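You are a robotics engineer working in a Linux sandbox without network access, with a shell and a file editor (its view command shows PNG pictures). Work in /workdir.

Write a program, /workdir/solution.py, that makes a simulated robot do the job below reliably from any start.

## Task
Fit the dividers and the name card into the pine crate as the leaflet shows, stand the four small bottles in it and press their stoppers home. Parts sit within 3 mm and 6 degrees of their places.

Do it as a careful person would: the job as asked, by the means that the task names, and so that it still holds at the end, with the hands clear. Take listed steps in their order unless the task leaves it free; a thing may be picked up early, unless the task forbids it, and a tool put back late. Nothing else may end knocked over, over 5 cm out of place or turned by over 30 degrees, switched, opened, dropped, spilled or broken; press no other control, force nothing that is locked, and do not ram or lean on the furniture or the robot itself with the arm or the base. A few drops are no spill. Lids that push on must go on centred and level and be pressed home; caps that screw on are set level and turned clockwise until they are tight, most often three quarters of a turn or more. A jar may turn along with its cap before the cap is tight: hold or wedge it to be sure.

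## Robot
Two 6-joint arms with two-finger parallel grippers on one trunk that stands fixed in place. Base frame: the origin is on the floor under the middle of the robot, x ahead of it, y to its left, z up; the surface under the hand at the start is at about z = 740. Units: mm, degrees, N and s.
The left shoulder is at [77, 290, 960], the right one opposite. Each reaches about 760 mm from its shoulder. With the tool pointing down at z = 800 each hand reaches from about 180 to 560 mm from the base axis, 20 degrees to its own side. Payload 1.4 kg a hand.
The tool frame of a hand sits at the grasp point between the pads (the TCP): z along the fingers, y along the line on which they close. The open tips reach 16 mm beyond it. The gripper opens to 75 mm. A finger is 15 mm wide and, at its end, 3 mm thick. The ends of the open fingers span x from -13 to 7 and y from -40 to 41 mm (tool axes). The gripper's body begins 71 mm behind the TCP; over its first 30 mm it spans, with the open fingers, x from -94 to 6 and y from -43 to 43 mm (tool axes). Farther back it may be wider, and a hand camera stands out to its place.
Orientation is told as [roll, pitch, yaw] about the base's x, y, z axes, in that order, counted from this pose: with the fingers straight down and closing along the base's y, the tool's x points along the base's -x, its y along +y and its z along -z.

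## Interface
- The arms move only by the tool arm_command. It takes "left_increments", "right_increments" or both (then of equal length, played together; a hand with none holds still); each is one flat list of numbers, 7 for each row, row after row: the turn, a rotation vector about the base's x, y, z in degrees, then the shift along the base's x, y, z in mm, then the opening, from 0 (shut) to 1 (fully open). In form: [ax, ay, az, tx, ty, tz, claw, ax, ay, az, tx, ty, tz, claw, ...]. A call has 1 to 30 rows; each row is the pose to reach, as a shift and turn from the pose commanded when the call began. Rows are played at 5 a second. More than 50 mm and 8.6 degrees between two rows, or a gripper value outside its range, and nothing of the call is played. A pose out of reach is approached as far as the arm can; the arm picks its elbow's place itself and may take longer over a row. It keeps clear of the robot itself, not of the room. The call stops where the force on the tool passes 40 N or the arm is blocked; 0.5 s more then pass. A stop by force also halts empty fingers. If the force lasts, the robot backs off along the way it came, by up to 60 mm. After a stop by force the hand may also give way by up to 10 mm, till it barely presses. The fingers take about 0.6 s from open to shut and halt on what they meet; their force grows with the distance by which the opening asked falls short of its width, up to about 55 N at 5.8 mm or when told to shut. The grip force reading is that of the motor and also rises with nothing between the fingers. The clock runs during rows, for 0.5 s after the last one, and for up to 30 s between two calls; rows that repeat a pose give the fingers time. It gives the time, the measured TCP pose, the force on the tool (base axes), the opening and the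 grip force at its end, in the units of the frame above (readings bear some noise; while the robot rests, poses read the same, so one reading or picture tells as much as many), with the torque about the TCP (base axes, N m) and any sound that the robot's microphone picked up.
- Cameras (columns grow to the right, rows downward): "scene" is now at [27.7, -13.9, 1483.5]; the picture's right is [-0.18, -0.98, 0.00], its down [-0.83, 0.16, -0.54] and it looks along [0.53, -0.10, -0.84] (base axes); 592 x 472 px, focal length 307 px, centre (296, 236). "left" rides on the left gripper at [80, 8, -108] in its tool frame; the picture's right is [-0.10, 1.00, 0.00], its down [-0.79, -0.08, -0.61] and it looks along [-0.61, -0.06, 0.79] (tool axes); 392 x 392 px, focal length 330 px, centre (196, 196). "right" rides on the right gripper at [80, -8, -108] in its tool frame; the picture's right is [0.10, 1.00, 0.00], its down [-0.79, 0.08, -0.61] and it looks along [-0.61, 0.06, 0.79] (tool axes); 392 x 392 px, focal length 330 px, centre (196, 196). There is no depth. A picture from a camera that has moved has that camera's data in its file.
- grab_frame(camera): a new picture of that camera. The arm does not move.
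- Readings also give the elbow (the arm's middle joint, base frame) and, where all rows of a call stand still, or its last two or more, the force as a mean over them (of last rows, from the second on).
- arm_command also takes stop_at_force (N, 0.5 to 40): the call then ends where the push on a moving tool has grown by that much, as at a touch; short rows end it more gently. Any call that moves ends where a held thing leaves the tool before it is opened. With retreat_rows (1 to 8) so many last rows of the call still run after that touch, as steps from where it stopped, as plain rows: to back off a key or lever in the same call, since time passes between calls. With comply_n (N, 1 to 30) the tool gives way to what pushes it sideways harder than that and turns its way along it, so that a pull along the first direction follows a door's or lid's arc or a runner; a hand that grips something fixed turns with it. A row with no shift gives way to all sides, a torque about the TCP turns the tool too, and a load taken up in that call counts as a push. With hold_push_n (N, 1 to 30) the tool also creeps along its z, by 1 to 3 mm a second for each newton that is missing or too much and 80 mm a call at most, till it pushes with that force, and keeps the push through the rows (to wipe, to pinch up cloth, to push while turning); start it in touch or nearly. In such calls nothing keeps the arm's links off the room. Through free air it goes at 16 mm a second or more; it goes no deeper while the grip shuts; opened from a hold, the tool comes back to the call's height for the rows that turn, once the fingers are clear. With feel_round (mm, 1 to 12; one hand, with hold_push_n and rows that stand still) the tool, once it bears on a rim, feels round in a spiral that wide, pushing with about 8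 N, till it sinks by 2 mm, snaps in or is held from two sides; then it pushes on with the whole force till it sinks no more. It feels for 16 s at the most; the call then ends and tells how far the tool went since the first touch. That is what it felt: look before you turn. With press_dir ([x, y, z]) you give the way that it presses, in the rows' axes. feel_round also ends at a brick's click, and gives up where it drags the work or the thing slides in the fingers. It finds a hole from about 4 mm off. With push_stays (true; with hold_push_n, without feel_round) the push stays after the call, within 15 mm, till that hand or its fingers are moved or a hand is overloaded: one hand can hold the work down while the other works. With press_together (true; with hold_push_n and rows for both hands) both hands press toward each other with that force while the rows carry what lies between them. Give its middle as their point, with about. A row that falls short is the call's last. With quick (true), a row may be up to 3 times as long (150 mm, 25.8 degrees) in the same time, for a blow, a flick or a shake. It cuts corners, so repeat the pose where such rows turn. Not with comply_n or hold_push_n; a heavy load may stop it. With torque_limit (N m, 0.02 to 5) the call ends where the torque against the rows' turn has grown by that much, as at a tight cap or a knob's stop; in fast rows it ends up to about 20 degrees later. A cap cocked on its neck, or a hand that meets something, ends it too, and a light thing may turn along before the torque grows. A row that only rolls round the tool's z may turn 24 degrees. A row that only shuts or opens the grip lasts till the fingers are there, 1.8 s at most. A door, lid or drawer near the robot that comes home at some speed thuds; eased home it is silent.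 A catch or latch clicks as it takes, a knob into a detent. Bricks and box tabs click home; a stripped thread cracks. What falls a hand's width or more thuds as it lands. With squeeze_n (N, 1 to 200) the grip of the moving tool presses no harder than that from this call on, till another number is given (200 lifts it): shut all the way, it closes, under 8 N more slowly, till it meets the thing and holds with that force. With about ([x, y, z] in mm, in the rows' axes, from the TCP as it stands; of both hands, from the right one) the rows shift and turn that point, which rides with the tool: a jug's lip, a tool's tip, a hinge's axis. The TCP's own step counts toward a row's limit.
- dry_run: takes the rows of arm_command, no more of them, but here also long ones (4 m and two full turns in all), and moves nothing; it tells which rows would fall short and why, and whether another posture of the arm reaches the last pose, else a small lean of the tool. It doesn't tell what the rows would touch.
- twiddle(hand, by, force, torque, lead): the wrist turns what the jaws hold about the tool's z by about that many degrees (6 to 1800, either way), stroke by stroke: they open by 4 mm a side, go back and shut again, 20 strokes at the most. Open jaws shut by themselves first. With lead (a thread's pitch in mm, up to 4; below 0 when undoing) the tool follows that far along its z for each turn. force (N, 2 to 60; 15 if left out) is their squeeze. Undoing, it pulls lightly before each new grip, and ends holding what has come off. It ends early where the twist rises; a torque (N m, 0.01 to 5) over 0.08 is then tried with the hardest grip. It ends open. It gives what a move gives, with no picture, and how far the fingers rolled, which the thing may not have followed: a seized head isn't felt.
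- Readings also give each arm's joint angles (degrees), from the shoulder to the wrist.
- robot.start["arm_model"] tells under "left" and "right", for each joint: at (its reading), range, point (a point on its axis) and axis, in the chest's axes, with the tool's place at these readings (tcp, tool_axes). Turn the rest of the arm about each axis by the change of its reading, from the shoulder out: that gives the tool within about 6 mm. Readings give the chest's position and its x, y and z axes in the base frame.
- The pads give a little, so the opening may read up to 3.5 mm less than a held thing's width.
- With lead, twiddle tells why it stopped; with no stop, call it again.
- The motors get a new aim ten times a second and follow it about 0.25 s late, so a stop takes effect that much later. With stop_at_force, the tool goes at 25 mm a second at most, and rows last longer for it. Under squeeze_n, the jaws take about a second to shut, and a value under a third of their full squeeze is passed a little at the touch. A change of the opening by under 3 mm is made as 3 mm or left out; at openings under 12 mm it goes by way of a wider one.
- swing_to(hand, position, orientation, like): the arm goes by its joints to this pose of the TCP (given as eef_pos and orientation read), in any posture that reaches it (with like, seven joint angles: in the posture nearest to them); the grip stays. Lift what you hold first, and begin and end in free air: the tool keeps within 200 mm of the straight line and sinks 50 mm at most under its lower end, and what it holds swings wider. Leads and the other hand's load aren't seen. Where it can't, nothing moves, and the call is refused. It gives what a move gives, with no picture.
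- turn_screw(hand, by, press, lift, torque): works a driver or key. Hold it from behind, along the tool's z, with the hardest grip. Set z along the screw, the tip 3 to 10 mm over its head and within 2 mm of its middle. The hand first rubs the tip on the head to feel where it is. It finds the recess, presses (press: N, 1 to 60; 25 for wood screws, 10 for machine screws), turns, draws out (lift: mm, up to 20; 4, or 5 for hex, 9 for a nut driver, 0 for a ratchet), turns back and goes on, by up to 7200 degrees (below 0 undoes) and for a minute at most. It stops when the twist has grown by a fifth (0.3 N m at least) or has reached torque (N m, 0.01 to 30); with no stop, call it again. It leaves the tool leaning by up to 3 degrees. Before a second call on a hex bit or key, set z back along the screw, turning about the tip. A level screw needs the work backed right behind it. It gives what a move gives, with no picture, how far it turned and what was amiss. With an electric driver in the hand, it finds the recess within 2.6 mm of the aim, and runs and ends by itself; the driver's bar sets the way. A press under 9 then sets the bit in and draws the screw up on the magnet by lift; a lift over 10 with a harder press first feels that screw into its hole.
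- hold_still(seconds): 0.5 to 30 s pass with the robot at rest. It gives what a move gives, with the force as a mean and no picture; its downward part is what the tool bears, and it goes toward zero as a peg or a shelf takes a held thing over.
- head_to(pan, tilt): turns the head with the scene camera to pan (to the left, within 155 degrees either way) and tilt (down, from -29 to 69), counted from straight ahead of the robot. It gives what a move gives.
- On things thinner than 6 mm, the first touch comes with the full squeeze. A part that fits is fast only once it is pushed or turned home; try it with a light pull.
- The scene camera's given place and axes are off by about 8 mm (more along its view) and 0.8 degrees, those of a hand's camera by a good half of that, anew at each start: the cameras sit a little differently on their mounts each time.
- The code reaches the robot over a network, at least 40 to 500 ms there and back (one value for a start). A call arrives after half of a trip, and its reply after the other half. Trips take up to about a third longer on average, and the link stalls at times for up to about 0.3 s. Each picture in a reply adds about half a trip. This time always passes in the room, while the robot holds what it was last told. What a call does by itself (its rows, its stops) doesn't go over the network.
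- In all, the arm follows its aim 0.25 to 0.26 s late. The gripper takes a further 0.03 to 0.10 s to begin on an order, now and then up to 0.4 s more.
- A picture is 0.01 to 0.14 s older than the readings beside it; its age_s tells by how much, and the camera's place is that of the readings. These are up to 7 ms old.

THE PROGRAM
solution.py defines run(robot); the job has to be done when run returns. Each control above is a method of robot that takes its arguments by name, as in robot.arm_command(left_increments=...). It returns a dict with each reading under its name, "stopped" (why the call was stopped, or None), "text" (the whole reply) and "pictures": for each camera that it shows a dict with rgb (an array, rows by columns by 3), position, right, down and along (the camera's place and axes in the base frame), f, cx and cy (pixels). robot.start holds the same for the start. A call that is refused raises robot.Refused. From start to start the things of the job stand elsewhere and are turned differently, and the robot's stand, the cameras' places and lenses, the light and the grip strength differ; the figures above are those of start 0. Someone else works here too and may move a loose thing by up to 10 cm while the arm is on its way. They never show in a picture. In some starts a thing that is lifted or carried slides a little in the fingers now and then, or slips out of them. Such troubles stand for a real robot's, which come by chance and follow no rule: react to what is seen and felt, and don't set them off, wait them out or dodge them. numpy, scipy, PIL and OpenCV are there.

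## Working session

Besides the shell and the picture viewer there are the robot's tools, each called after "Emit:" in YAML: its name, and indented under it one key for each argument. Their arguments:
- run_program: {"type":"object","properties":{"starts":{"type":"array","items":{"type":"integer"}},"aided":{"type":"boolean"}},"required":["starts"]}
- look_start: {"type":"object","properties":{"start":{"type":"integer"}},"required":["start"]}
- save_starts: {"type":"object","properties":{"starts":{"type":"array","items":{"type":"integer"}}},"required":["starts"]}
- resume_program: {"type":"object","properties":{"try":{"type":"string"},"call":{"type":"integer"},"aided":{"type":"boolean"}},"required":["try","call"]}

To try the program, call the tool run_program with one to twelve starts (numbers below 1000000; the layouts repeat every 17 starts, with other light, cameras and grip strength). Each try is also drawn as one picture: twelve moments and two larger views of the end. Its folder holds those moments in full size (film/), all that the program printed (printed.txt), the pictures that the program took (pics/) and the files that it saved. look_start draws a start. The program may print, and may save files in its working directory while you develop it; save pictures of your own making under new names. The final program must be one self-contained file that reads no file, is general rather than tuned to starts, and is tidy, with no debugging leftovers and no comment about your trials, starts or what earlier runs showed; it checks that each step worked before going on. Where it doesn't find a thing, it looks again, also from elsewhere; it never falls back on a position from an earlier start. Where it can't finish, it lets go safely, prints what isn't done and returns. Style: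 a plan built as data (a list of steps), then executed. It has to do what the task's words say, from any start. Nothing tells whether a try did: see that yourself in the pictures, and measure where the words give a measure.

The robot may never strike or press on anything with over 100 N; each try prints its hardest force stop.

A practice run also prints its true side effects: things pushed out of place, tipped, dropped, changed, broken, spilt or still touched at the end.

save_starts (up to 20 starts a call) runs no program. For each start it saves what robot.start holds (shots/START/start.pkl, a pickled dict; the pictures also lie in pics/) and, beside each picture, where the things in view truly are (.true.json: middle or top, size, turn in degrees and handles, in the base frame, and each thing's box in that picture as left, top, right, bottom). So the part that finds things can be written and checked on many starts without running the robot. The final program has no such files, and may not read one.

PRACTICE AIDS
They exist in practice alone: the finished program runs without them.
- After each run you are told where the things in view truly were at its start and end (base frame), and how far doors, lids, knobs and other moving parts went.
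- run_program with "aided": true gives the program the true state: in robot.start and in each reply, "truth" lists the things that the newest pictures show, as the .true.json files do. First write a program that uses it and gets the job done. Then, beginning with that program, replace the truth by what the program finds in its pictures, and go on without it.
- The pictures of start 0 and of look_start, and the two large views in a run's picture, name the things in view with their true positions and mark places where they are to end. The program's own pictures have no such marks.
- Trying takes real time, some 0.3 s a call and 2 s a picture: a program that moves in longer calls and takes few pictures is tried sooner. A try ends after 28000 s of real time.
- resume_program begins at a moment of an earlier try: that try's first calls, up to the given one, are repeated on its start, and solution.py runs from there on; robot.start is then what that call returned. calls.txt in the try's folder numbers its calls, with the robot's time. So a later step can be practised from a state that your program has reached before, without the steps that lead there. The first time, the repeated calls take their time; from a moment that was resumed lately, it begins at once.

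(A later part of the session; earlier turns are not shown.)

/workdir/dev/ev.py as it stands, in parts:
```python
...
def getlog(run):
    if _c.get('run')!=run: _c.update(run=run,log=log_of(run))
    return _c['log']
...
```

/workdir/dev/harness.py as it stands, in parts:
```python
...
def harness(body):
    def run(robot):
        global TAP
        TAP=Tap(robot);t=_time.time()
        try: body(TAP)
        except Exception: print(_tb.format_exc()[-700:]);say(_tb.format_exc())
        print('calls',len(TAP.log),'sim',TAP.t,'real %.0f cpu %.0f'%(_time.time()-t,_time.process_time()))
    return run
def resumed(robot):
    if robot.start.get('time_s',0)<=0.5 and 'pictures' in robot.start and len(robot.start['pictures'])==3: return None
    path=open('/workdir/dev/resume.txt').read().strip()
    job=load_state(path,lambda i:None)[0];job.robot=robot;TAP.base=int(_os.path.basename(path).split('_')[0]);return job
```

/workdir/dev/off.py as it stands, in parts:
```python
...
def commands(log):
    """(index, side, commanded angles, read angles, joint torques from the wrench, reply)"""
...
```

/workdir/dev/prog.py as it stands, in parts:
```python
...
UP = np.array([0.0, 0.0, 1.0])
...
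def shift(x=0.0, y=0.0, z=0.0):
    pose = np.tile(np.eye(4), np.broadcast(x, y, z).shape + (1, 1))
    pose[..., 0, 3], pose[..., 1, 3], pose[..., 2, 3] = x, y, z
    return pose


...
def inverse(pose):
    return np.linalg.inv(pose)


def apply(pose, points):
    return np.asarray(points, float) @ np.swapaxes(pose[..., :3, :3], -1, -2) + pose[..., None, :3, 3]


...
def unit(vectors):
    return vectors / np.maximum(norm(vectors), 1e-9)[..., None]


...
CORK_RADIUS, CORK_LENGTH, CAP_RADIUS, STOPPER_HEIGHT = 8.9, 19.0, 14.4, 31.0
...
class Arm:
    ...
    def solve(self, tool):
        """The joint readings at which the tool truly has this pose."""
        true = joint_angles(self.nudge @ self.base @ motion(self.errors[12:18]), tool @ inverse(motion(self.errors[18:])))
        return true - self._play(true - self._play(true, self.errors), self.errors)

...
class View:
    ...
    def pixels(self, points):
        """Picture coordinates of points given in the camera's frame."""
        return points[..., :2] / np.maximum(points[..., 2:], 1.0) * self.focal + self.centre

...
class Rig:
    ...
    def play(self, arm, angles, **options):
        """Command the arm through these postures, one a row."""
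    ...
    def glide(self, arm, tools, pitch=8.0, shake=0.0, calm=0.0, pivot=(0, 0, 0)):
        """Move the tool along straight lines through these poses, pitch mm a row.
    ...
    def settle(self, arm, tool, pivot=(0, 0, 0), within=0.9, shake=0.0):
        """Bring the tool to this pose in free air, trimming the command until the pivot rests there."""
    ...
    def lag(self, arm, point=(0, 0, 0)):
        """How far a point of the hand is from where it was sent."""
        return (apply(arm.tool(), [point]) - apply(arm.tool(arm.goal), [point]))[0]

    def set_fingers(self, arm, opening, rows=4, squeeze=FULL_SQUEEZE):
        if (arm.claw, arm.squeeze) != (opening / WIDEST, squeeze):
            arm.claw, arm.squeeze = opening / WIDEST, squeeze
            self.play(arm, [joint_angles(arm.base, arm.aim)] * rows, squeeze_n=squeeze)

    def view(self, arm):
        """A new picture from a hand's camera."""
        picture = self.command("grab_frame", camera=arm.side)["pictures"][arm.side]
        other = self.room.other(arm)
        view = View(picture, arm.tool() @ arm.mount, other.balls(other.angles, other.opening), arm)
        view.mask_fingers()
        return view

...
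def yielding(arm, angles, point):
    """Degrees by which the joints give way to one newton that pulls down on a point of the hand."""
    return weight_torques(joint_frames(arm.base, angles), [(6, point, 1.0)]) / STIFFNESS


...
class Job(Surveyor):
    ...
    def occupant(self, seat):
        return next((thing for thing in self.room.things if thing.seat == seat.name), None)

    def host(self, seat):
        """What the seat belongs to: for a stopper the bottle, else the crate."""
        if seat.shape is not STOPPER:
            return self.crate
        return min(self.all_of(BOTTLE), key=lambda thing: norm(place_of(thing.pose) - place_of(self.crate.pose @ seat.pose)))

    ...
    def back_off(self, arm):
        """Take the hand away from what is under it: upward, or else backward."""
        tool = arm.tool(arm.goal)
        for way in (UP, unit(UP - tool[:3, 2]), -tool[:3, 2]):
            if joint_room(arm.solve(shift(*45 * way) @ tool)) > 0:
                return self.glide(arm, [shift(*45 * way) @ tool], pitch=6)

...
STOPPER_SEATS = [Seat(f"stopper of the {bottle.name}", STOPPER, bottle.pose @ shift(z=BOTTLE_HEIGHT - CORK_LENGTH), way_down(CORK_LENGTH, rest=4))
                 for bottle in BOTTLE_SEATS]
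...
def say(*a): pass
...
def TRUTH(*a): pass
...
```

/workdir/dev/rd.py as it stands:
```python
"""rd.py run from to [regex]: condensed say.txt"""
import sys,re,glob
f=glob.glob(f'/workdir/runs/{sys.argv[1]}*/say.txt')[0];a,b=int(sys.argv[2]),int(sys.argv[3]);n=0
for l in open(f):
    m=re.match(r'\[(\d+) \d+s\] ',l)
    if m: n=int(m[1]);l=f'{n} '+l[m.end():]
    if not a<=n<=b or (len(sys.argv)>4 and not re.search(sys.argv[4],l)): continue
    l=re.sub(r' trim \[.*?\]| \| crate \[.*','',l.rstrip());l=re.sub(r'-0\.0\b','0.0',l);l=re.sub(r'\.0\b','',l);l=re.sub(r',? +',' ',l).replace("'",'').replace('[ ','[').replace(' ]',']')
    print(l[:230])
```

```bash
cd /workdir && cat src/h_survey.py
```

```text
# ------------------------------------------------------------- calibrating and measuring

HEAD_POSES = [(-2, 58), (-10, 55), (6, 61)]
HAND_PLAY, HEAD_PLAY = np.repeat([0.5, 3.0], 3), np.repeat([0.05, 1.0], 3)
RIM_POINTS = np.array([(x, y, RIM_Z + 1) for x in (-60, 0, 60) for y in (-70, 0, 70)])


def landmarks(shape, pose):
    """Points just outside a part that an observer should see."""
    half = shape.solids[0].half
    sides = [(0, -1), (0, 1)] + [(-1, 0), (1, 0)] * shape.solids[0].round
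    return apply(pose, [(*(half[:2] * side), z) for side in sides for z in np.array([0, 0.4, 0.7]) * shape.height])


class Surveyor(Rig):
    """Finds the things, calibrates the arms, and measures where a part is."""

    def __init__(self, robot):
        super().__init__(robot)
        self.crate, self.beginnings = None, 0
        self.lost = []  # places where a thing was missed

    def calibrated(self):
        return all(arm.tint is not None for arm in self.arms)

    def start(self):
        """Clear the view, map the table and calibrate both hands."""
        for arm in self.arms:
            if not self.beginnings:
                parked = PARKED * (arm.sign, 1, 1, 1, 1, 1)
                self.follow(arm, [arm.angles, np.r_[arm.angles[0], parked[1:]], parked])
        pan, tilt = HEAD_POSES[self.beginnings % len(HEAD_POSES)]
        self.beginnings += 1
        self.command("head_to", pan=pan, tilt=tilt)
        self.head_error = np.eye(4)
        self.room.board, self.head_error = anchor(self.overview())
        self.crate = Thing("crate", CRATE, self.room.board)
        self.room.things = [self.crate] + [Thing(name, shape, self.room.board @ shift(*spot)) for name, shape, spot in RACKS]
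        self.survey(self.overview(), BOTTLE, STOPPER)
        for arm in self.arms:
            self.calibrate(arm)
            self.park(arm)

    def calibrate(self, arm):
        """Look at the crate from several postures, and fit the camera's mount and the arm's errors."""
        arm.mount, arm.sightings, views = fit_mount(arm.rated_mount, [self.view(arm)]), [], []
        while len(views) < 7 and (len(views) < 4 or len(arm.sightings) < 4):
            postures, shown = self.room.viewpoints(arm, apply(self.crate.pose, RIM_POINTS), (230, 340), [self.crate])
            if (shown > 0.7).sum() < 10:
                postures, shown = self.room.viewpoints(arm, apply(self.crate.pose, RIM_POINTS), (320, 450), [self.crate])
            postures = postures[shown >= min(0.75, shown.max(initial=0) - 0.1)]
            if not len(postures):
                break
            novelty = norm(postures[:, None] - [view.angles for view in views]).clip(0, 70).min(1) if views else 0
            self.travel(arm, postures[np.argmax(novelty - 0.02 * sweep(postures, arm.angles))])
            views.append(self.view(arm))
            arm.mount = fit_mount(arm.rated_mount, views)
            for _ in range(2):
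                sightings = [self.sight(view, wide=len(arm.sightings) < 2) for view in views]
                best = max(support for support, _ in sightings)
                arm.sightings = [sighting for support, sighting in sightings if support > max(0.62, best - 0.14)]
                if arm.sightings:
                    arm.calibrate()
        say('cal', arm.side, np.array([s for s, _ in sightings]))
        if len(arm.sightings) < 2:
            raise Trouble(f"the {arm.side} hand's camera could not make out the crate")
        for view in views:
            view.pose = arm.tool(view.angles) @ arm.mount
        arm.tint = board_tint(views, self.room)

    def sight(self, view, wide):
        """The camera's pose by the crate in its picture, with the support for it."""
        view.mask_fingers()
        camera = view.arm.tool(view.angles) @ view.arm.mount
        spread = np.repeat([2.5, 12], 3) * (1 if wide else 0.5)
        term = Term(view, CRATE, lambda x: (moved(camera, x), self.crate.pose), self.room.solids([self.crate]))
        best = max(fit([term], spread, 10, slide(term, spread, 70 if wide else 40)), fit([term], spread, 20 if wide else 10),
                   fit([term], spread, 4), key=lambda f: f.count[0])
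        weight = np.linalg.cholesky(np.linalg.inv(best.covariance + np.diag(np.repeat([0.2, 0.7], 3) ** 2))).T
        return best.support[0] * (best.count[0] > 70), (view.angles, moved(camera, best.x), weight)

    def all_of(self, shape):
        return [thing for thing in self.room.things if thing.shape is shape]

    def loose(self, shape):
        return [thing for thing in self.all_of(shape) if not thing.seat and all(arm.held is not thing for arm in self.arms)]

    def survey(self, view, *shapes):
        """Bring the loose bottles or stoppers up to date with a picture. Gives the places of doubtful finds.

        Those that the robot hides stay as they are, and a standing bottle is not given up for one that seems to lie.
        """
        SAVE("survey", self, view, shapes)
        room, doubtful = self.room, []
        tint = view.arm.tint if view.arm else board_tint([view], room)
        for shape in shapes:
            unconfirmed = [thing for thing in self.loose(shape) if view.shows(landmarks(shape, thing.pose), Solids([])).all()]
            known = [thing for thing in room.things if thing not in unconfirmed and (shape is STOPPER or thing.shape is not STOPPER)]
            finds = (find_bottles if shape is BOTTLE else find_stoppers)(view, tint, room, known)
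            seen = [Thing(NAMES[shape], shape, find.pose, 6) for find in finds if shape is BOTTLE or self.trusted(view, find)]
            doubtful += [place_of(find.pose) for find in finds if shape is STOPPER and not self.trusted(view, find)]
            say('survey', view.arm and view.arm.side, [(np.round(place_of(f.pose)), round(lean_of(f.pose)), round(f.score, 2)) for f in finds])
            for new in sorted(seen, key=lambda new: min((norm(new.middle - old.middle) for old in unconfirmed), default=0)):
                alike = [old for old in unconfirmed if shape is STOPPER or lean_of(new.pose) < lean_of(old.pose) + 45]
                old = min(alike, key=lambda old: norm(new.middle - old.middle), default=None)
                apart, complete = norm(new.middle - old.middle) if old else np.inf, len(self.all_of(shape)) == 4
                if apart < (130 if complete else 25):
                    unconfirmed.remove(old)
                    if apart > (10 if shape is BOTTLE else 25) or view.arm:
                        old.pose, old.doubt = new.pose, new.doubt
                        say('updated', old.name, round(apart))
                elif not complete:
                    room.things.append(new)
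        return doubtful

    def trusted(self, view, find):
        """Whether a stopper that was found needs no closer look."""
        if view.arm:
            return find.score > 0.7
        return find.score > 0.85 and all(norm((place_of(find.pose) - place)[:2]) > 20 for place in self.lost)

    def search(self, shape, count=4, within=np.inf):
        """Look for bottles or stoppers, within this far of the crate, until so many are known.

        The head looks first; then the hands do, first where the head is unsure or blind or a thing was missed.
        """
        for arm in self.arms:
            self.park(arm)
        view = self.overview()
        doubtful = self.survey(view, shape)
        points = places(self.room, 25.0, place_of(self.crate.pose), within) + 20 * UP
        chances = np.where(view.shows(points, Solids(self.room.solids())), 1.0, 5.0)
        chances *= (Solids(self.room.solids()).distance(points) > 12) * np.where(points[:, 1] < self.room.board[1, 3] + 100, 1, 0.1)
        for place in self.lost[-2:]:
            chances[norm((points - place)[:, :2]) < 115] += 8
        near = norm(points[:, None] - points) < 75
        for _ in range(14):
            for place in doubtful:
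                chances[np.argmin(norm(points - place))] += 100 * (norm(points - place).min() < 40)
            if len(self.all_of(shape)) >= count or (near @ chances).max() < 5:
                return
            patch, doubtful = near[np.argmax(near @ chances)] & (chances > 0), []
            target = points[patch][np.argsort(-chances[patch])[:3 if chances[patch].max() > 50 else 20]]
            for arm in sorted(self.arms, key=lambda arm: norm(target.mean(0) - place_of(arm.base))):
                if self.look_at(arm, target, (220, 330), elevation=60):
                    view = self.view(arm)
                    doubtful = self.survey(view, shape)
                    chances[view.shows(points, Solids(self.room.solids(grown=True))) & (norm(points - place_of(view.pose)) < 380)] *= 0.1
                    break
            chances[patch] *= 0.5

    def look_at(self, arm, points, distances, without=(), eyes=(), elevation=38):
        """Bring a hand's camera to where it sees these points, from another side than these eyes. Tells whether it could."""
        middle, choices = points.mean(0), []
        for limits in (distances, (distances[1], 450)):
            postures, shown = self.room.viewpoints(arm, points, limits, without)
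            rays = place_of(arm.tool(postures) @ arm.mount) - middle
            crossing = np.min([norm(np.cross(unit(rays), unit(eye - middle))) for eye in eyes], 0) if len(eyes) else 0
            slant = abs(np.degrees(np.arcsin(unit(rays)[:, 2])) - elevation)
            ratings = 4 * shown + crossing - slant / 50 - norm(rays) / 300 - sweep(postures, arm.angles) / 2000
            choices += list(zip(ratings, shown, postures))
            if shown.max(initial=0) > 0.8:
                break
        for _, shown, posture in sorted(choices, key=lambda choice: -choice[0])[:4]:
            path = self.room.route(arm, posture) if shown > 0.3 else None
            if path is not None:
                say('look', arm.side, len(choices), round(shown, 2), (place_of(arm.tool(posture) @ arm.mount) - middle).round())
                self.set_fingers(arm, WIDEST)
                self.follow(arm, path)
                arm.nudge = np.eye(4)
                return True
        return False

    def gauge(self, views, subjects, reach, by_crate=True, steady=False):
        """Fit things (each with its spread) to pictures and adopt the result. Tells whether the first was made out.

        By the crate, the cameras' poses are fitted too; else the things are placed as the one hand sees them.
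        Steady: the last result is changed only a little, unless the pictures clearly ask for more.
        """
        SAVE("gauge", self, views, subjects, reach, by_crate, steady)
        spreads = {**{view: HAND_PLAY if view.arm else HEAD_PLAY for view in views if by_crate}, **subjects}
        keys, spread = list(spreads), np.concatenate(list(spreads.values()))
        mounts = {view: view.arm.tool(view.angles) if view.arm else view.pose for view in views}
        latest = {view.arm: view for view in views if view.arm}
        holders = {arm.held: arm for arm in self.arms}
        tools = {arm: arm.tool() for arm in self.arms}

        def share(key, x):
            return x.reshape(-1, 6)[keys.index(key)] if key in spreads else np.zeros(6)

        def camera(view, x):
            return moved(mounts[view], share(view, x)) @ (view.arm.mount if view.arm else np.eye(4))

        def pose(thing, x):
            arm = holders.get(thing)
            if arm:
                return moved(tools[arm], share(latest.get(arm), x)) @ motion(share(thing, x)) @ arm.grip
            return moved(thing.pose, share(thing, x))

        def term(view, thing):
            screens = [s for other in self.room.things if other is not thing for s in other.solids(pose(other, 0 * spread))]
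            return Term(view, thing.shape, lambda x: (camera(view, x), pose(thing, x)), screens + self.room.fixtures())

        shown = list(subjects) + [self.crate] * by_crate
        terms = [term(view, thing) for thing in shown for view in views]
        result = max(fit(terms, spread, reach / 2), fit(terms, spread, 1.6, snap(terms, spread, reach)), key=lambda f: sum(f.count))
        if steady:
            calm = fit(terms, spread / 4, 1.6)
            result = calm if sum(calm.count[:len(views)]) > 0.9 * sum(result.count[:len(views)]) else result
        counts = np.reshape(result.count, (len(shown), -1))
        supports = counts.sum(1) / (counts / np.reshape(result.support, counts.shape).clip(0.01)).sum(1).clip(30)
        say('gauge', [t.name for t in shown], 'calm' * (steady and result is calm), 'n', counts.tolist(), 'sup', supports, 'x', result.x.reshape(-1, 6).round(1).tolist())
        DEBUG(views, [(t.shape, t.poses(result.x), t.screens, t.view) for t in terms])
        if supports[0] < 0.45:
            return False
        for thing, support in zip(subjects, supports):
            if support >= 0.45:
                thing.pose = pose(thing, result.x)
                if thing in holders:
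                    holders[thing].grip = motion(share(thing, result.x)) @ holders[thing].grip
        for arm, view in latest.items():
            arm.nudge = about(place_of(mounts[view]), share(view, result.x)) @ arm.nudge
        return True


def fit_mount(mount, views):
    """The camera's pose on its hand, by the fingers in its pictures."""
    terms = []
    for view in views:
        bare = View(view.picture, np.eye(4))
        bare.free[int(0.78 * len(bare.free)):] = 0
        terms.append(Term(bare, Fingers(view.opening), lambda x: (moved(mount, x), np.eye(4)), []))
    spread = np.array([0.25, 0.25, 0.25, 4.2, 2.6, 4.8])
    fits = [fit(terms, spread, 3), fit(terms, spread, 10), fit(terms, spread, 5, slide(terms[-1], spread, 30))]
    return moved(mount, max(fits, key=lambda f: sum(f.support)).x)
```

```bash
cd /workdir && cat build.py && ls dev | tr '\n' ' ' && cat dev/harness.py 2>/dev/null | head -120; cat dev/resume.txt; python3 dev/rd.py 013_start105 715 735
```

```text
"""build.py [final | names of dev parts]: dev/prog.py always; solution.py when given arguments"""
import glob,sys,re
src=''.join(open(f).read() for f in sorted(glob.glob('/workdir/src/*.py')))
stubs='\n\ndef say(*a): pass\ndef DEBUG(*a): pass\ndef TRUTH(*a): pass\ndef SAVE(*a): pass\n'
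open('/workdir/dev/prog.py','w').write(src+stubs+open('/workdir/dev/state.py').read())
clean=re.sub(r'(?m)^ *(say|DEBUG|TRUTH|SAVE)\(.*\n','',src)
if sys.argv[1:]==['final']: open('/workdir/solution.py','w').write(clean)
elif len(sys.argv)>1:
    open('/workdir/solution.py','w').write(src+''.join('\n\n'+open(f'/workdir/dev/{n}.py').read() for n in ['state','harness']+sys.argv[1:]))
print(len(clean.splitlines()),'lines')
__pycache__ ba.py cal.pkl crop.py ed.py ev.py fing.pkl fing.py fit0.py harness.py kin.py km.py km2.py km3.py mock.py mock0.py off.py ortho.py ov.py prog.py rd.py safe.py sheet.py src_010 src_011 src_012 src_013 state.py t1.py t10.py t11.py t12.py t13.py t14.py t15.py t16.py t17.py t18.py t19.py t2.py t20.py t21.py t22.py t23.py t24.py t25.py t26.py t27.py t28.py t29.py t3.py t30.py t31.py t32.py t33.py t34.py t35.py t36.py t37.py t38.py t39.py t4.py t40.py t41.py t42.py t43.py t44.py t45.py t46.py t47.py t48.py t49.py t5.py t50.py t51.py t52.py t53.py t6.py t7.py t8.py t9.py views.pkl x_data.py x_try.py # ---- development harness
import time as _time, traceback as _tb, json as _json
np.set_printoptions(precision=2,suppress=True,linewidth=200,legacy='1.25')
class Tap:
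    def __init__(s,robot):
        s.robot=robot;s.start=robot.start;s.Refused=robot.Refused;s.log=[];s.file=open('log.pkl','wb');s.note('start',{},robot.start);s.truth=robot.start.get('truth');s.t=0;s.base=0;s.known={}
    def note(s,name,k,o):
        for c,q in (o.get('pictures') or {}).items(): q['ref']=(len(s.log),c)
        _pickle.dump((name,k,o),s.file);s.file.flush();s.log.append((name,))
    def __getattr__(s,name):
        def call(**k):
            o=getattr(s.robot,name)(**k);s.note(name,k,o)
            if name=='grab_frame':
                if s.log[-2][0]!='grab_frame' or not s.truth: s.truth=[]
                s.truth=s.truth+[t for t in o.get('truth') or [] if t not in s.truth]
            s.t=o.get('time_s',s.t)
            if o.get('stopped'): say('STOPPED',o['stopped'])
            if o.get('heard'): say('HEARD',o['heard'])
            return o
        return call
TAP=None
def call_no(): return len(TAP.log)-1+TAP.base
def say(*a):
    with open('say.txt','a') as f: print(f'[{call_no()} {TAP.t:.0f}s]' if TAP else '',*a,file=f)
def _pic(p): return p['ref']
def SAVE(tag,*o):
    _os.makedirs('st',exist_ok=True);save_state(f'st/{call_no():03d}_{tag}.pkl',list(o),_pic)
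def DEBUG(views,items):
    ims=[]
    for v in views[-3:]:
        im=cv2.resize(np.clip(v.rgb-12,0,255).astype(np.uint8),None,fx=2,fy=2,interpolation=cv2.INTER_CUBIC)
        for shape,(camera,pose),screens,view in items:
            if view is not v: continue
            T=inverse(camera)@pose;o=shape.outline(place_of(inverse(T)))
            S=Solids(screens+[Solid(pose@s.pose,s.half,s.round) for s in shape.opaque])
            keep=v.shows(apply(pose,o.points+.3*unit(o.outward)),S,camera)
            for u in v.pixels(apply(T,o.points[keep]))*2: cv2.circle(im,(int(u[0]*8-4),int(u[1]*8-4)),6,(255,255,0) if shape is CRATE else (0,255,255),-1,cv2.LINE_AA,3)
        ims.append(im if im.shape[0]==784 else cv2.getRectSubPix(im,(784,784),(560,400)))
    _os.makedirs('dbg',exist_ok=True);cv2.imwrite(f'dbg/{call_no():03d}.jpg',np.hstack(ims)[...,::-1],[1,88])
def TRUTH(job,*things):
    for t in things: _truth(job,t)
def _truth(job,thing):
    T=[t for t in TAP.truth or [] if 'centre' in t]
    for t in T:
        if t['name']=='pine bottle crate': TAP.known['crate']=t
    key={'bottle':'wine bottle'}.get(thing.name,thing.name);c=TAP.known.get('crate')
    T=[t for t in T if key in t['name'] and 'block' not in t['name'] and 'rack' not in t['name']]
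    if not T or not c: return
    top=max(s.pose[2,3]+s.half[2] for s in thing.shape.solids)
    mine=thing.middle-place_of(job.crate.pose)
    o=np.array(c['centre'])+(5,0,-35)
    t=min(T,key=lambda t:norm(t['centre']-o-mine))
    if norm(t['centre']-o-mine)<150: say('  truth',thing.name,t['centre']-o,'tilt',t['tilt'],'yaw',t['yaw'],'| err',(mine-t['centre']+o).round(1),'lean %.1f yaw %.1f'%(lean_of(thing.pose),float(turn_of(inverse(job.crate.pose)@thing.pose)[2])),'| crate',c['centre'],c['yaw'],c['tilt'])
def harness(body):
    def run(robot):
        global TAP
        TAP=Tap(robot);t=_time.time()
        try: body(TAP)
        except Exception: print(_tb.format_exc()[-700:]);say(_tb.format_exc())
        print('calls',len(TAP.log),'sim',TAP.t,'real %.0f cpu %.0f'%(_time.time()-t,_time.process_time()))
    return run
def resumed(robot):
    if robot.start.get('time_s',0)<=0.5 and 'pictures' in robot.start and len(robot.start['pictures'])==3: return None
    path=open('/workdir/dev/resume.txt').read().strip()
    job=load_state(path,lambda i:None)[0];job.robot=robot;TAP.base=int(_os.path.basename(path).split('_')[0]);return job
715 gauge [stopper bottle crate] calm n [[44 38] [99 71] [13 0]] sup [0.7 0.74 0.43] x [[0 0 0 -0.1 0 0.1] [0 0 0 -0.4 0.1 -0.4] [0 0 0 0 0 0] [0 0 0 0 0 0]]
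715 truth stopper [29. 34. 214.] tilt 1 yaw -36 | err [0.8 0.1 0.4] lean 0.6 yaw 49.2
715 aim [[-0.5 0.8 -4.2]] lag [-0.55 -0.06 -3.73]
716 pass lag [2.34 2.6 6.76] (0 0)
717 pass lag [2.07 1.66 6.75] (0 1.2)
718 pass lag [-1.16 0.09 -1.56] (0 -1.2)
719 land lag [0.24 -0.13 0.46]
719 release lag [0.24 -0.13 0.46]
724 gauge [stopper bottle crate] n [[57 54] [92 59] [12 0]] sup [0.88 0.67 0.4] x [[0.2 -0.2 -0.1 -0.5 -0.3 0.2] [-0.2 0.2 0 0.9 -0.5 1.1] [0.4 -0.8 0 -0.3 0.2 -2.6] [0 0 0 -0.1 0 0]]
724 truth stopper [30. 34. 197.] tilt 0 yaw -36 | err [0.5 -0. -0.6] lean 0.4 yaw 49.2
724 truth bottle [30. 34. 103.] tilt 0 yaw 140 | err [0.5 -0. 0.] lean 0.1 yaw -1
724 ===== press home the stopper of the back left bottle
728 press 12 lag [1.62 -3.04 -3.09] 
729 press 20 lag [1.88 -9.75 -9.26] 
730 STOPPED stopped in row 5 (right hand): the force on the tool passed its limit at 91 N (the readings are from after the stop); the commanded pose is now the measured one
730 HEARD snap
730 TROUBLE the right arm was stopped: stopped in row 5 (right hand): the force on the tool passed its limit at 91 N (the readings are from after the stop); the commanded pose is now the measured one
730 ===== press home the stopper of the back left bottlecat: dev/resume.txt: No such file or directory
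```

```bash
cd /workdir && echo /workdir/runs/013_start105/st/724_step.pkl > dev/resume.txt && ls runs/013_start105/st/724* && cat > dev/x_press.py <<'EOF'
def body(robot):
    job=resumed(robot);seat=STOPPER_SEATS[0]
    thing=job.occupant(seat);self=job
    ims=[]
    def shot(tag):
        row=[]
        for a in job.arms:
            v=job.view(a);u=v.pixels(apply(inverse(v.pose),[thing.middle+(0,0,12)]))[0]
            im=cv2.getRectSubPix(np.asarray(v.picture['rgb'],np.uint8),(130,130),(float(u[0]),float(u[1])))
            row.append(cv2.resize(im,None,fx=3,fy=3,interpolation=cv2.INTER_CUBIC))
        TRUTH(job,thing,job.host(seat))
        im=np.vstack(row).copy();cv2.putText(im,str(tag),(5,25),0,.9,(255,0,0),2);ims.append(im)
        cv2.imwrite('press.png',np.hstack(ims)[...,::-1])
    arm, tool = thing.grasp.arm, thing.grasp.place @ inverse(thing.grasp.grip.pose)
    tip = (5 if tool[2, 0] < 0 else -5, 0, 16)
    tool = shift(*(apply(thing.pose, [(0, 0, STOPPER_HEIGHT)]) - apply(tool, [tip]))[0]) @ tool
    self.set_fingers(arm, 0)
    self.glide(arm, [shift(z=10) @ tool, shift(z=4) @ tool], shake=1, calm=1, pivot=tip)
    say('hover',self.lag(arm,tip))
    self.glide(arm, [shift(z=-1) @ tool], pitch=2, shake=1)
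    say('touch',self.lag(arm,tip));shot('touch')
    self.heard, force, give = "", 0.0, yielding(arm, arm.goal, tip)
    for limit in (12,20,22,24):
        self.play(arm, arm.goal + np.outer([*np.linspace(force, limit, 6), limit], give))
        say('press', limit, 'lag', self.lag(arm, tip), repr(self.heard));shot(limit)
        force=limit
        if 'snap' in self.heard: break
    self.play(arm, arm.goal + np.outer([*np.linspace(force, 0, 6), 0], give))
    self.back_off(arm)
run=harness(body)
EOF
python3 build.py x_press
```

```text
runs/013_start105/st/724_gauge.pkl
runs/013_start105/st/724_step.pkl
2070 lines
```

Emit:
resume_program:
  try: "013_start105"
  call: 724
  aided: true

```text
start 105: the program ran to its end; ended at 1729 s after 19 calls; force stops 0; side effects: none; picture: runs/014_start105/film.png
truly, at the start (base frame, mm): long divider middle [415.0, 370.0, 786.0], turned -90.0 degrees; short divider middle [505.0, 370.0, 786.0], turned -90.0 degrees; name card middle [335.0, 370.0, 775.0], turned -90.0 degrees; small rhubarb wine bottle middle [342.0, -130.0, 844.0], turned -165.0 degrees; small rhubarb wine bottle middle [509.0, -178.0, 844.0], turned -161.0 degrees; small rhubarb wine bottle middle [305.0, -255.0, 844.0], turned -112.0 degrees; small rhubarb wine bottle middle [519.0, 2.0, 844.0], turned 131.0 degrees; cork stopper middle [319.0, 95.0, 764.0], turned -6.0 degrees; cork stopper middle [466.0, -278.0, 755.0], turned 41.0 degrees; cork stopper middle [373.0, 7.0, 764.0], turned -83.0 degrees; cork stopper middle [294.0, 44.0, 764.0], turned 109.0 degrees; pine bottle crate middle [430.0, 140.0, 784.0], turned -90.0 degrees; green work board middle [435.0, 140.0, 752.0], turned -90.0 degrees
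truly, at the end (base frame, mm): long divider middle [436.0, 139.0, 794.0], turned 90.0 degrees; short divider middle [436.0, 140.0, 794.0], turned 180.0 degrees; name card middle [365.0, 140.0, 820.0], turned -90.0 degrees; small rhubarb wine bottle middle [467.0, 106.0, 852.0], turned -154.0 degrees; small rhubarb wine bottle middle [404.0, 175.0, 852.0], turned -103.0 degrees; small rhubarb wine bottle middle [408.0, 104.0, 852.0], turned -18.0 degrees; small rhubarb wine bottle middle [466.0, 174.0, 852.0], turned 141.0 degrees; cork stopper middle [466.0, 174.0, 946.0], turned -8.0 degrees; cork stopper middle [466.0, -278.0, 755.0], turned 41.0 degrees; cork stopper middle [373.0, 7.0, 764.0], turned -83.0 degrees; cork stopper middle [294.0, 44.0, 764.0], turned 109.0 degrees; pine bottle crate middle [431.0, 140.0, 784.0], turned -90.0 degrees; green work board middle [435.0, 140.0, 752.0], turned -90.0 degrees; crate leaflet middle [741.0, 99.0, 873.0], turned -85.0 degrees
ine 2235, in body
    self.back_off(arm)
    ~~~~~~~~~~~~~^^^^^
  File "solution.py", line 1950, in back_off
    return self.glide(arm, [shift(*45 * way) @ tool], pitch=6)
           ~~~~~~~~~~^^^^^^^^^^^^^^^^^^^^^^^^^^^^^^^^^^^^^^^^^
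  File "solution.py", line 1149, in glide
    self.play(arm, self.lead(arm, angles) + np.outer(dither, quiet_dither(arm, angles[-1], pivot)))
    ~~~~~~~~~^^^^^^^^^^^^^^^^^^^^^^^^^^^^^^^^^^^^^^^^^^^^^^^^^^^^^^^^^^^^^^^^^^^^^^^^^^^^^^^^^^^^^^
  File "solution.py", line 1092, in play
    raise Trouble(f"the {arm.side} arm was stopped: {hindrance}")
<run_path>.Trouble: the right arm was stopped: row 5 (row 5: the arm is stretched; short by 6.0 mm and 0.0 degrees)

calls 20 sim 1728.5 real 36 cpu 1
```

```bash
cd /workdir && cat runs/014_start105/say.txt | cut -c1-250 | head -30; ls runs/014_start105
```

```text
[726 1708s] hover [ 2.66 -2.22 -0.44]
[727 1709s] touch [3.02 1.28 3.49]
[729 1709s]   truth stopper [ 30.  34. 197.] tilt 0 yaw -37.0 | err [ 0.5 -0.  -0.6] lean 0.4 yaw 49.2 | crate [431.0, 140.0, 784.0] -90.0 0
[729 1709s]   truth bottle [ 30.  34. 103.] tilt 0 yaw 140.0 | err [ 0.5 -0.   0. ] lean 0.1 yaw -1.0 | crate [431.0, 140.0, 784.0] -90.0 0
[730 1713s] press 12 lag [ 2.14 -2.9  -3.27] ''
[732 1713s]   truth stopper [ 30.  34. 197.] tilt 0 yaw -37.0 | err [ 0.5 -0.  -0.6] lean 0.4 yaw 49.2 | crate [431.0, 140.0, 784.0] -90.0 0
[732 1713s]   truth bottle [ 30.  34. 103.] tilt 0 yaw 140.0 | err [ 0.5 -0.   0. ] lean 0.1 yaw -1.0 | crate [431.0, 140.0, 784.0] -90.0 0
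[733 1716s] press 20 lag [  4.86 -12.1   -9.69] ''
[735 1716s]   truth stopper [ 29.  34. 197.] tilt 0 yaw -41.0 | err [ 1.5 -0.  -0.6] lean 0.4 yaw 49.2 | crate [431.0, 140.0, 784.0] -90.0 0
[735 1716s]   truth bottle [ 30.  34. 103.] tilt 0 yaw 140.0 | err [ 0.5 -0.   0. ] lean 0.1 yaw -1.0 | crate [431.0, 140.0, 784.0] -90.0 0
[736 1719s] press 22 lag [-24.25 -42.82 -84.62] ''
[738 1719s]   truth stopper [ 29.  34. 197.] tilt 0 yaw -41.0 | err [ 1.5 -0.  -0.6] lean 0.4 yaw 49.2 | crate [431.0, 140.0, 784.0] -90.0 0
[738 1719s]   truth bottle [ 30.  34. 103.] tilt 0 yaw 140.0 | err [ 0.5 -0.   0. ] lean 0.1 yaw -1.0 | crate [431.0, 140.0, 784.0] -90.0 0
[739 1722s] press 24 lag [-24.68 -43.85 -85.32] ''
[741 1722s]   truth stopper [ 29.  34. 197.] tilt 0 yaw -41.0 | err [ 1.5 -0.  -0.6] lean 0.4 yaw 49.2 | crate [431.0, 140.0, 784.0] -90.0 0
[741 1722s]   truth bottle [ 30.  34. 103.] tilt 0 yaw 140.0 | err [ 0.5 -0.   0. ] lean 0.1 yaw -1.0 | crate [431.0, 140.0, 784.0] -90.0 0
[743 1728s] Traceback (most recent call last):
  File "solution.py", line 2197, in run
    try: body(TAP)
         ~~~~^^^^^
  File "solution.py", line 2235, in body
    self.back_off(arm)
    ~~~~~~~~~~~~~^^^^^
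  File "solution.py", line 1950, in back_off
    return self.glide(arm, [shift(*45 * way) @ tool], pitch=6)
           ~~~~~~~~~~^^^^^^^^^^^^^^^^^^^^^^^^^^^^^^^^^^^^^^^^^
  File "solution.py", line 1149, in glide
    self.play(arm, self.lead(arm, angles) + np.outer(dither, quiet_dither(arm, angles[-1], pivot)))
    ~~~~~~~~~^^^^^^^^^^^^^^^^^^^^^^^^^^^^^^^^^^^^^^^^^^^^^^^^^^^^^^^^^^^^^^^^^^^^^^^^^^^^^^^^^^^^^^
  File "solution.py", line 1092, in play
calls.txt
film
film.png
log.pkl
pics
press.png
printed.txt
say.txt
solution.py
```

View /workdir/runs/014_start105/press.png

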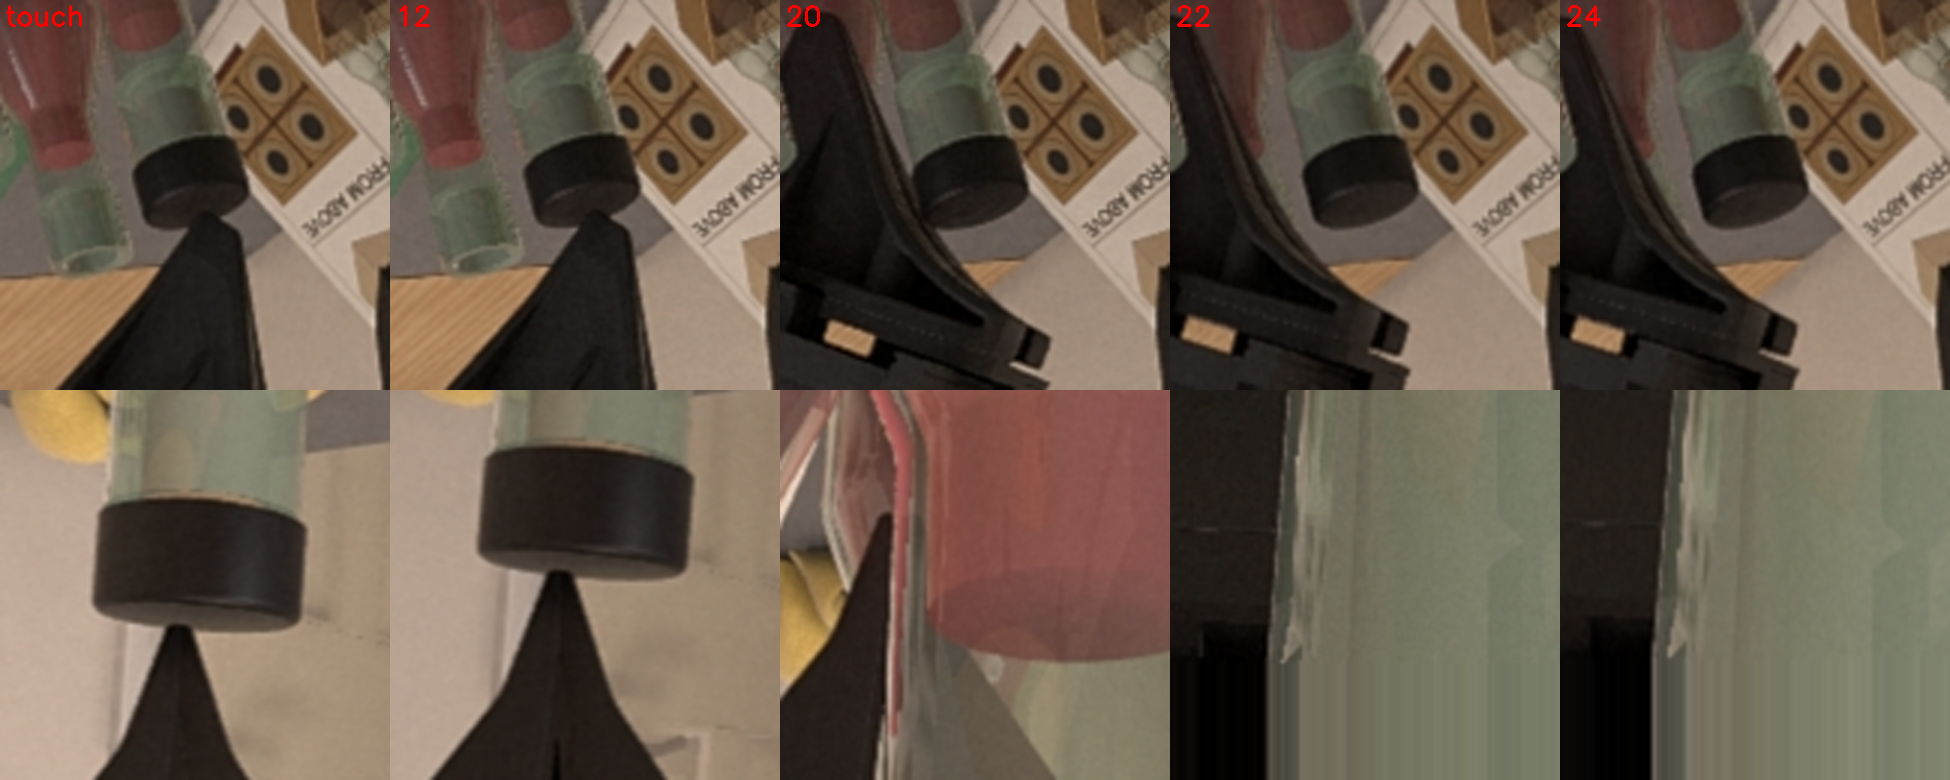

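```bash
cd /workdir/dev && cat ev.py | head -60; cat > t54.py <<'EOF'
from ev import *
for run,rng in (('014_start105',range(1,16)),('013_start105',range(725,731)),('013_start105',range(741,748))):
    log=getlog(run)
    if run.startswith('014'):
        l0=getlog('013_start105');log=l0[:725]+log[1:];rng=range(725,740)
    for i,h,q,a,*_ in commands(log):
        if i in rng:
            o=log[i][2]
            print(i,h,'cmd',np.round(q,1),'got',np.round(a,2),'d',np.round(q-a,2),o[h+'_wrist_force'],o[h+'_wrist_torque'])
    print()
EOF
python3 t54.py
```

```text
"""offline re-run of saved gauge calls, against the truth"""
from off import *
import prog,os,re
_c={}
def getlog(run):
    if _c.get('run')!=run: _c.update(run=run,log=log_of(run))
    return _c['log']
def base_of(run):
    return int(os.path.basename(sorted(glob.glob(f'/workdir/runs/{run}/st/*_step.pkl'))[0])[:3]) if getlog(run)[0][2].get('time_s',0)>1 else 0
def state(run,tag):
    log=getlog(run);f=glob.glob(f'/workdir/runs/{run}/st/{tag}*.pkl')[0]
    return load_state(f,lambda i:log[i[0]][2]['pictures'][i[1]] if i else None)
def tags(run,kind='gauge'): return sorted((os.path.basename(f)[:-4] for f in glob.glob(f'/workdir/runs/{run}/st/*_{kind}.pkl')),key=lambda t:int(t.split('_')[0]))
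def origin(run):
    if _c.get('o',(None,))[0]!=run:
        _c['o']=(run,next(np.array(t['centre'])+(5,0,-35) for n,k,o in getlog(run) for t in o.get('truth') or [] if 'bottle crate' in t['name']))
    return _c['o'][1]
def truth_at(run,n):
    log=getlog(run);T=[];n-=base_of(run)
    while log[n][0]=='grab_frame': T+=[t for t in log[n][2]['truth'] if 'centre' in t];n-=1
    return T
def middle(job,thing):
    top=max(s.pose[2,3]+s.half[2] for s in thing.shape.solids)
    return apply(inverse(job.crate.pose)@thing.pose,[(0,0,top/2)])[0]
def error(run,n,job,thing):
    key={'bottle':'wine bottle'}.get(thing.name,thing.name);m=middle(job,thing);o=origin(run)
    T=[t for t in truth_at(run,n) if key in t['name']]
    if not T: return None,None
    t=min(T,key=lambda t:norm(t['centre']-o-m))
    return (m-(t['centre']-o),t) if norm(t['centre']-o-m)<25 else (None,None)
if __name__=='__main__':
  for run in sys.argv[2:]:
    line='';last=None
    for tag in tags(run):
        job,views,subjects,reach,hands=state(run,tag);n=int(tag.split('_')[0]);th=list(subjects)[0]
        if not hands or not re.search(sys.argv[1],th.name): continue
        if last is not None and n-last>15 and th in [a.held for a in job.arms]: line+='\n'
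        last=n;ok=job.gauge(views,subjects,reach,hands);e,t=error(run,n,job,th)
        line+=f' {n}'+('' if ok else '!')+(':?' if e is None else ':(%.1f %.1f %.1f)'%tuple(e))+('' if e is None or th.name!='stopper' or th in [a.held for a in job.arms] else 'z%d'%t['centre'][2])
    print(run,'\n'+line)
725 right cmd [ 48.9  35.1 -24.7  29.8   1.   -4.2] got [ 48.5   35.3  -25.03  30.22   1.4   -4.61] d [ 0.42 -0.17  0.28 -0.45 -0.45  0.44] [-0.8, -0.2, 0.3] [0.04, 0.02, -0.01]
726 right cmd [ 49.4  46.2 -38.5  31.8   0.2  -4.3] got [ 48.97  46.62 -39.34  32.54   0.62  -4.7 ] d [ 0.42 -0.42  0.84 -0.74 -0.47  0.39] [-4.4, -4.7, -2.6] [0.05, -0.01, 0.01]
727 right cmd [ 49.4  46.1 -37.1  30.5   0.2  -4.3] got [ 49.1   46.18 -37.6   30.16   0.79  -4.58] d [ 0.3  -0.12  0.5   0.39 -0.63  0.27] [5.6, 5.5, 2.6] [-0.02, 0.07, 0.01]
730 right cmd [ 49.4  51.3 -33.5  42.    0.3  -4.1] got [ 48.91  46.49 -37.52  31.17   0.85  -4.77] d [ 0.49  4.79  4.02 10.84 -0.55  0.65] [-2.3, -1.8, 10.7] [0.14, -0.06, -0.01]
733 right cmd [ 49.4  54.8 -31.1  49.6   0.4  -4. ] got [ 48.53  46.76 -37.6   32.68  -0.39  -4.86] d [ 0.86  8.01  6.49 16.96  0.79  0.87] [-1.6, -3.5, 17.3] [0.2, -0.16, -0.02]
736 right cmd [ 49.4  55.6 -30.5  51.6   0.4  -4. ] got [ 48.58  50.7  -34.81  39.98  -0.12  -4.41] d [ 0.81  4.94  4.3  11.57  0.53  0.44] [1.9, 0.7, 0.1] [0.03, 0.04, -0.01]
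739 right cmd [ 49.4  56.5 -29.9  53.5   0.4  -3.9] got [ 48.54  50.64 -34.62  40.07  -0.12  -4.29] d [ 0.86  5.87  4.71 13.4   0.56  0.36] [0.8, 1.1, 0.5] [-0.06, 0.19, 0.04]

725 right cmd [ 48.9  35.1 -24.7  29.8   1.   -4.2] got [ 48.48  35.27 -24.94  30.16   1.42  -4.63] d [ 0.45 -0.15  0.19 -0.39 -0.46  0.45] [-0.1, -0.4, 0.3] [0.0, 0.02, 0.01]
726 right cmd [ 49.4  46.2 -38.5  31.8   0.2  -4.3] got [ 48.96  46.49 -39.39  32.5    0.68  -4.88] d [ 0.43 -0.29  0.89 -0.7  -0.52  0.57] [-2.1, -1.5, 0.3] [0.02, -0.02, -0.03]
727 right cmd [ 49.4  46.1 -37.1  30.5   0.2  -4.3] got [ 48.92  46.25 -37.73  30.52   0.91  -4.72] d [ 0.48 -0.19  0.64  0.03 -0.75  0.41] [-2.5, -2.1, -1.3] [0.03, -0.04, -0.05]
728 right cmd [ 49.4  51.3 -33.5  42.    0.3  -4.1] got [ 48.95  46.6  -37.88  31.62   0.8   -4.77] d [ 0.44  4.68  4.38 10.39 -0.5   0.64] [0.9, -0.4, 11.2] [0.07, -0.05, 0.01]
729 right cmd [ 49.4  54.8 -31.1  49.6   0.4  -4. ] got [ 48.82  46.6  -37.38  32.54  -0.23  -4.73] d [ 0.57  8.16  6.27 17.1   0.62  0.73] [0.2, -1.4, 18.7] [0.2, -0.11, 0.02]

741 right cmd [ 49.2  35.3 -20.6  26.3   0.   -4.5] got [ 49.52  33.79 -21.03  26.47   0.01  -4.11] d [-0.3   1.47  0.46 -0.2   0.01 -0.4 ] [-0.3, -1.3, -0.5] [0.02, 0.01, 0.0]
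742 right cmd [ 49.1  47.2 -37.3  31.    0.1  -4.6] got [ 49.25  46.72 -39.47  32.06   0.19  -4.35] d [-0.12  0.47  2.21 -1.1  -0.11 -0.22] [0.7, 0.3, 0.3] [-0.01, -0.01, 0.02]
743 right cmd [ 49.1  47.1 -36.   29.8   0.1  -4.6] got [ 49.2   46.13 -36.96  29.45   0.29  -4.32] d [-0.07  0.98  0.98  0.31 -0.2  -0.25] [-3.1, -3.2, -1.1] [0.02, 0.01, 0.02]
744 right cmd [ 49.1  53.2 -33.6  41.6   0.2  -4.4] got [ 49.32  46.29 -36.96  30.71   0.36  -4.18] d [-0.19  6.95  3.31 10.88 -0.17 -0.24] [-0.7, 1.1, 11.9] [0.04, -0.02, -0.01]
745 right cmd [ 49.1  57.2 -31.9  49.4   0.2  -4.3] got [ 49.32  46.63 -36.91  31.22   0.47  -4.32] d [-0.19 10.61  4.97 18.18 -0.23  0.01] [-1.3, -0.9, 17.9] [0.17, -0.11, 0.01]
747 right cmd [ 49.3  46.2 -36.9  28.    0.3  -3.5] got [ 49.22  46.22 -36.94  29.21   0.53  -3.61] d [ 0.07  0.02  0.07 -1.2  -0.21  0.07] [-3.4, -2.9, -0.2] [0.04, -0.06, -0.02]
```

```bash
cd /workdir && cat > dev/x_press.py <<'EOF'
def body(robot):
    job=resumed(robot);seat=STOPPER_SEATS[0]
    thing=job.occupant(seat);self=job
    ims=[]
    def shot(tag):
        row=[]
        for a in job.arms:
            v=job.view(a);u=v.pixels(apply(inverse(v.pose),[thing.middle+(0,0,12)]))[0]
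            im=cv2.getRectSubPix(np.asarray(v.picture['rgb'],np.uint8),(90,90) if a.side=='left' else (110,110),(float(u[0]),float(u[1])))
            row.append(cv2.resize(im,(220,220),interpolation=cv2.INTER_CUBIC)[::-1,::-1])
        TRUTH(job,thing,job.host(seat))
        im=np.vstack(row).copy();im=(255*(im/255.)**.6).astype(np.uint8);cv2.putText(im,str(tag),(5,25),0,.7,(255,0,0),2);ims.append(im)
        cv2.imwrite('press.png',np.hstack(ims)[...,::-1])
    arm, tool0 = thing.grasp.arm, thing.grasp.place @ inverse(thing.grasp.grip.pose)
    tip = (5, 0, 16)
    tool0 = shift(*(apply(thing.pose, [(0, 0, STOPPER_HEIGHT)]) - apply(tool0, [tip]))[0]) @ tool0
    f=unit(tool0[:3,2]*(1,1,0));s=np.cross(UP,f)
    def L(): l=self.lag(arm,tip);return np.array([l@f,l@s,l[2]]).round(1),arm.angles.round(2)
    self.set_fingers(arm, 0)
    for off in (0,5,-3):
        tool=shift(*off*s)@tool0
        self.glide(arm, [shift(z=10) @ tool], shake=1)
        self.settle(arm,shift(z=4)@tool,tip)
        say('hover',off,*L(),arm.trim)
        self.glide(arm, [shift(z=-1) @ tool], pitch=2, shake=1,calm=.7,pivot=tip)
        say('touch',*L());shot(f'{off} touch')
        base=arm.solve(shift(*arm.trim)@arm.tool(arm.goal))
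        self.heard, force, give = "", 0.0, yielding(arm, arm.goal, tip)
        for limit in (12,18):
            self.play(arm, base + np.outer([*np.linspace(force, limit, 6), limit], give))
            say('press', limit, *L(), repr(self.heard));shot(limit);say('after',*L())
            force=limit
        self.play(arm, base + np.outer([*np.linspace(force, 0, 6), 0], give))
        self.glide(arm, [shift(z=10) @ tool], shake=1)
run=harness(body)
EOF
python3 build.py x_press
```

```text
2070 lines
```

Emit:
resume_program:
  try: "013_start105"
  call: 724
  aided: true

```text
start 105: the program ran to its end; ended at 1751 s after 28 calls; force stops 1, the hardest at 76 N; side effects: crate bottle2 is still touched; picture: runs/015_start105/film.png
truly, at the start (base frame, mm): long divider middle [415.0, 370.0, 786.0], turned -90.0 degrees; short divider middle [505.0, 370.0, 786.0], turned -90.0 degrees; name card middle [335.0, 370.0, 775.0], turned -90.0 degrees; small rhubarb wine bottle middle [342.0, -130.0, 844.0], turned -165.0 degrees; small rhubarb wine bottle middle [509.0, -178.0, 844.0], turned -161.0 degrees; small rhubarb wine bottle middle [305.0, -255.0, 844.0], turned -112.0 degrees; small rhubarb wine bottle middle [519.0, 2.0, 844.0], turned 131.0 degrees; cork stopper middle [319.0, 95.0, 764.0], turned -6.0 degrees; cork stopper middle [466.0, -278.0, 755.0], turned 41.0 degrees; cork stopper middle [373.0, 7.0, 764.0], turned -83.0 degrees; cork stopper middle [294.0, 44.0, 764.0], turned 109.0 degrees; pine bottle crate middle [430.0, 140.0, 784.0], turned -90.0 degrees; green work board middle [435.0, 140.0, 752.0], turned -90.0 degrees
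truly, at the end (base frame, mm): long divider middle [436.0, 139.0, 794.0], turned 90.0 degrees; short divider middle [436.0, 140.0, 794.0], turned 180.0 degrees; name card middle [365.0, 140.0, 820.0], turned -90.0 degrees; small rhubarb wine bottle middle [467.0, 106.0, 852.0], turned -154.0 degrees; small rhubarb wine bottle middle [404.0, 175.0, 852.0], turned -103.0 degrees; small rhubarb wine bottle middle [402.0, 97.0, 853.0], turned -18.0 degrees; small rhubarb wine bottle middle [466.0, 174.0, 852.0], turned 140.0 degrees; cork stopper middle [466.0, 173.0, 946.0], turned -35.0 degrees; cork stopper middle [466.0, -278.0, 755.0], turned 41.0 degrees; cork stopper middle [373.0, 7.0, 764.0], turned -83.0 degrees; cork stopper middle [294.0, 44.0, 764.0], turned 109.0 degrees; pine bottle crate middle [431.0, 140.0, 784.0], turned -90.0 degrees; green work board middle [435.0, 140.0, 752.0], turned -90.0 degrees; crate leaflet middle [741.0, 99.0, 873.0], turned -85.0 degrees
Traceback (most recent call last):
  File "solution.py", line 2197, in run
    try: body(TAP)
         ~~~~^^^^^
  File "solution.py", line 2236, in body
    self.play(arm, base + np.outer([*np.linspace(force, limit, 6), limit], give))
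    ~~~~~~~~~^^^^^^^^^^^^^^^^^^^^^^^^^^^^^^^^^^^^^^^^^^^^^^^^^^^^^^^^^^^^^^^^^^^^
  File "solution.py", line 1092, in play
    raise Trouble(f"the {arm.side} arm was stopped: {hindrance}")
<run_path>.Trouble: the right arm was stopped: stopped in row 7 (right hand): the force on the tool passed its limit at 76 N (the readings are from after the stop); the commanded pose is now the measured one

calls 29 sim 1751.1 real 53 cpu 1
```

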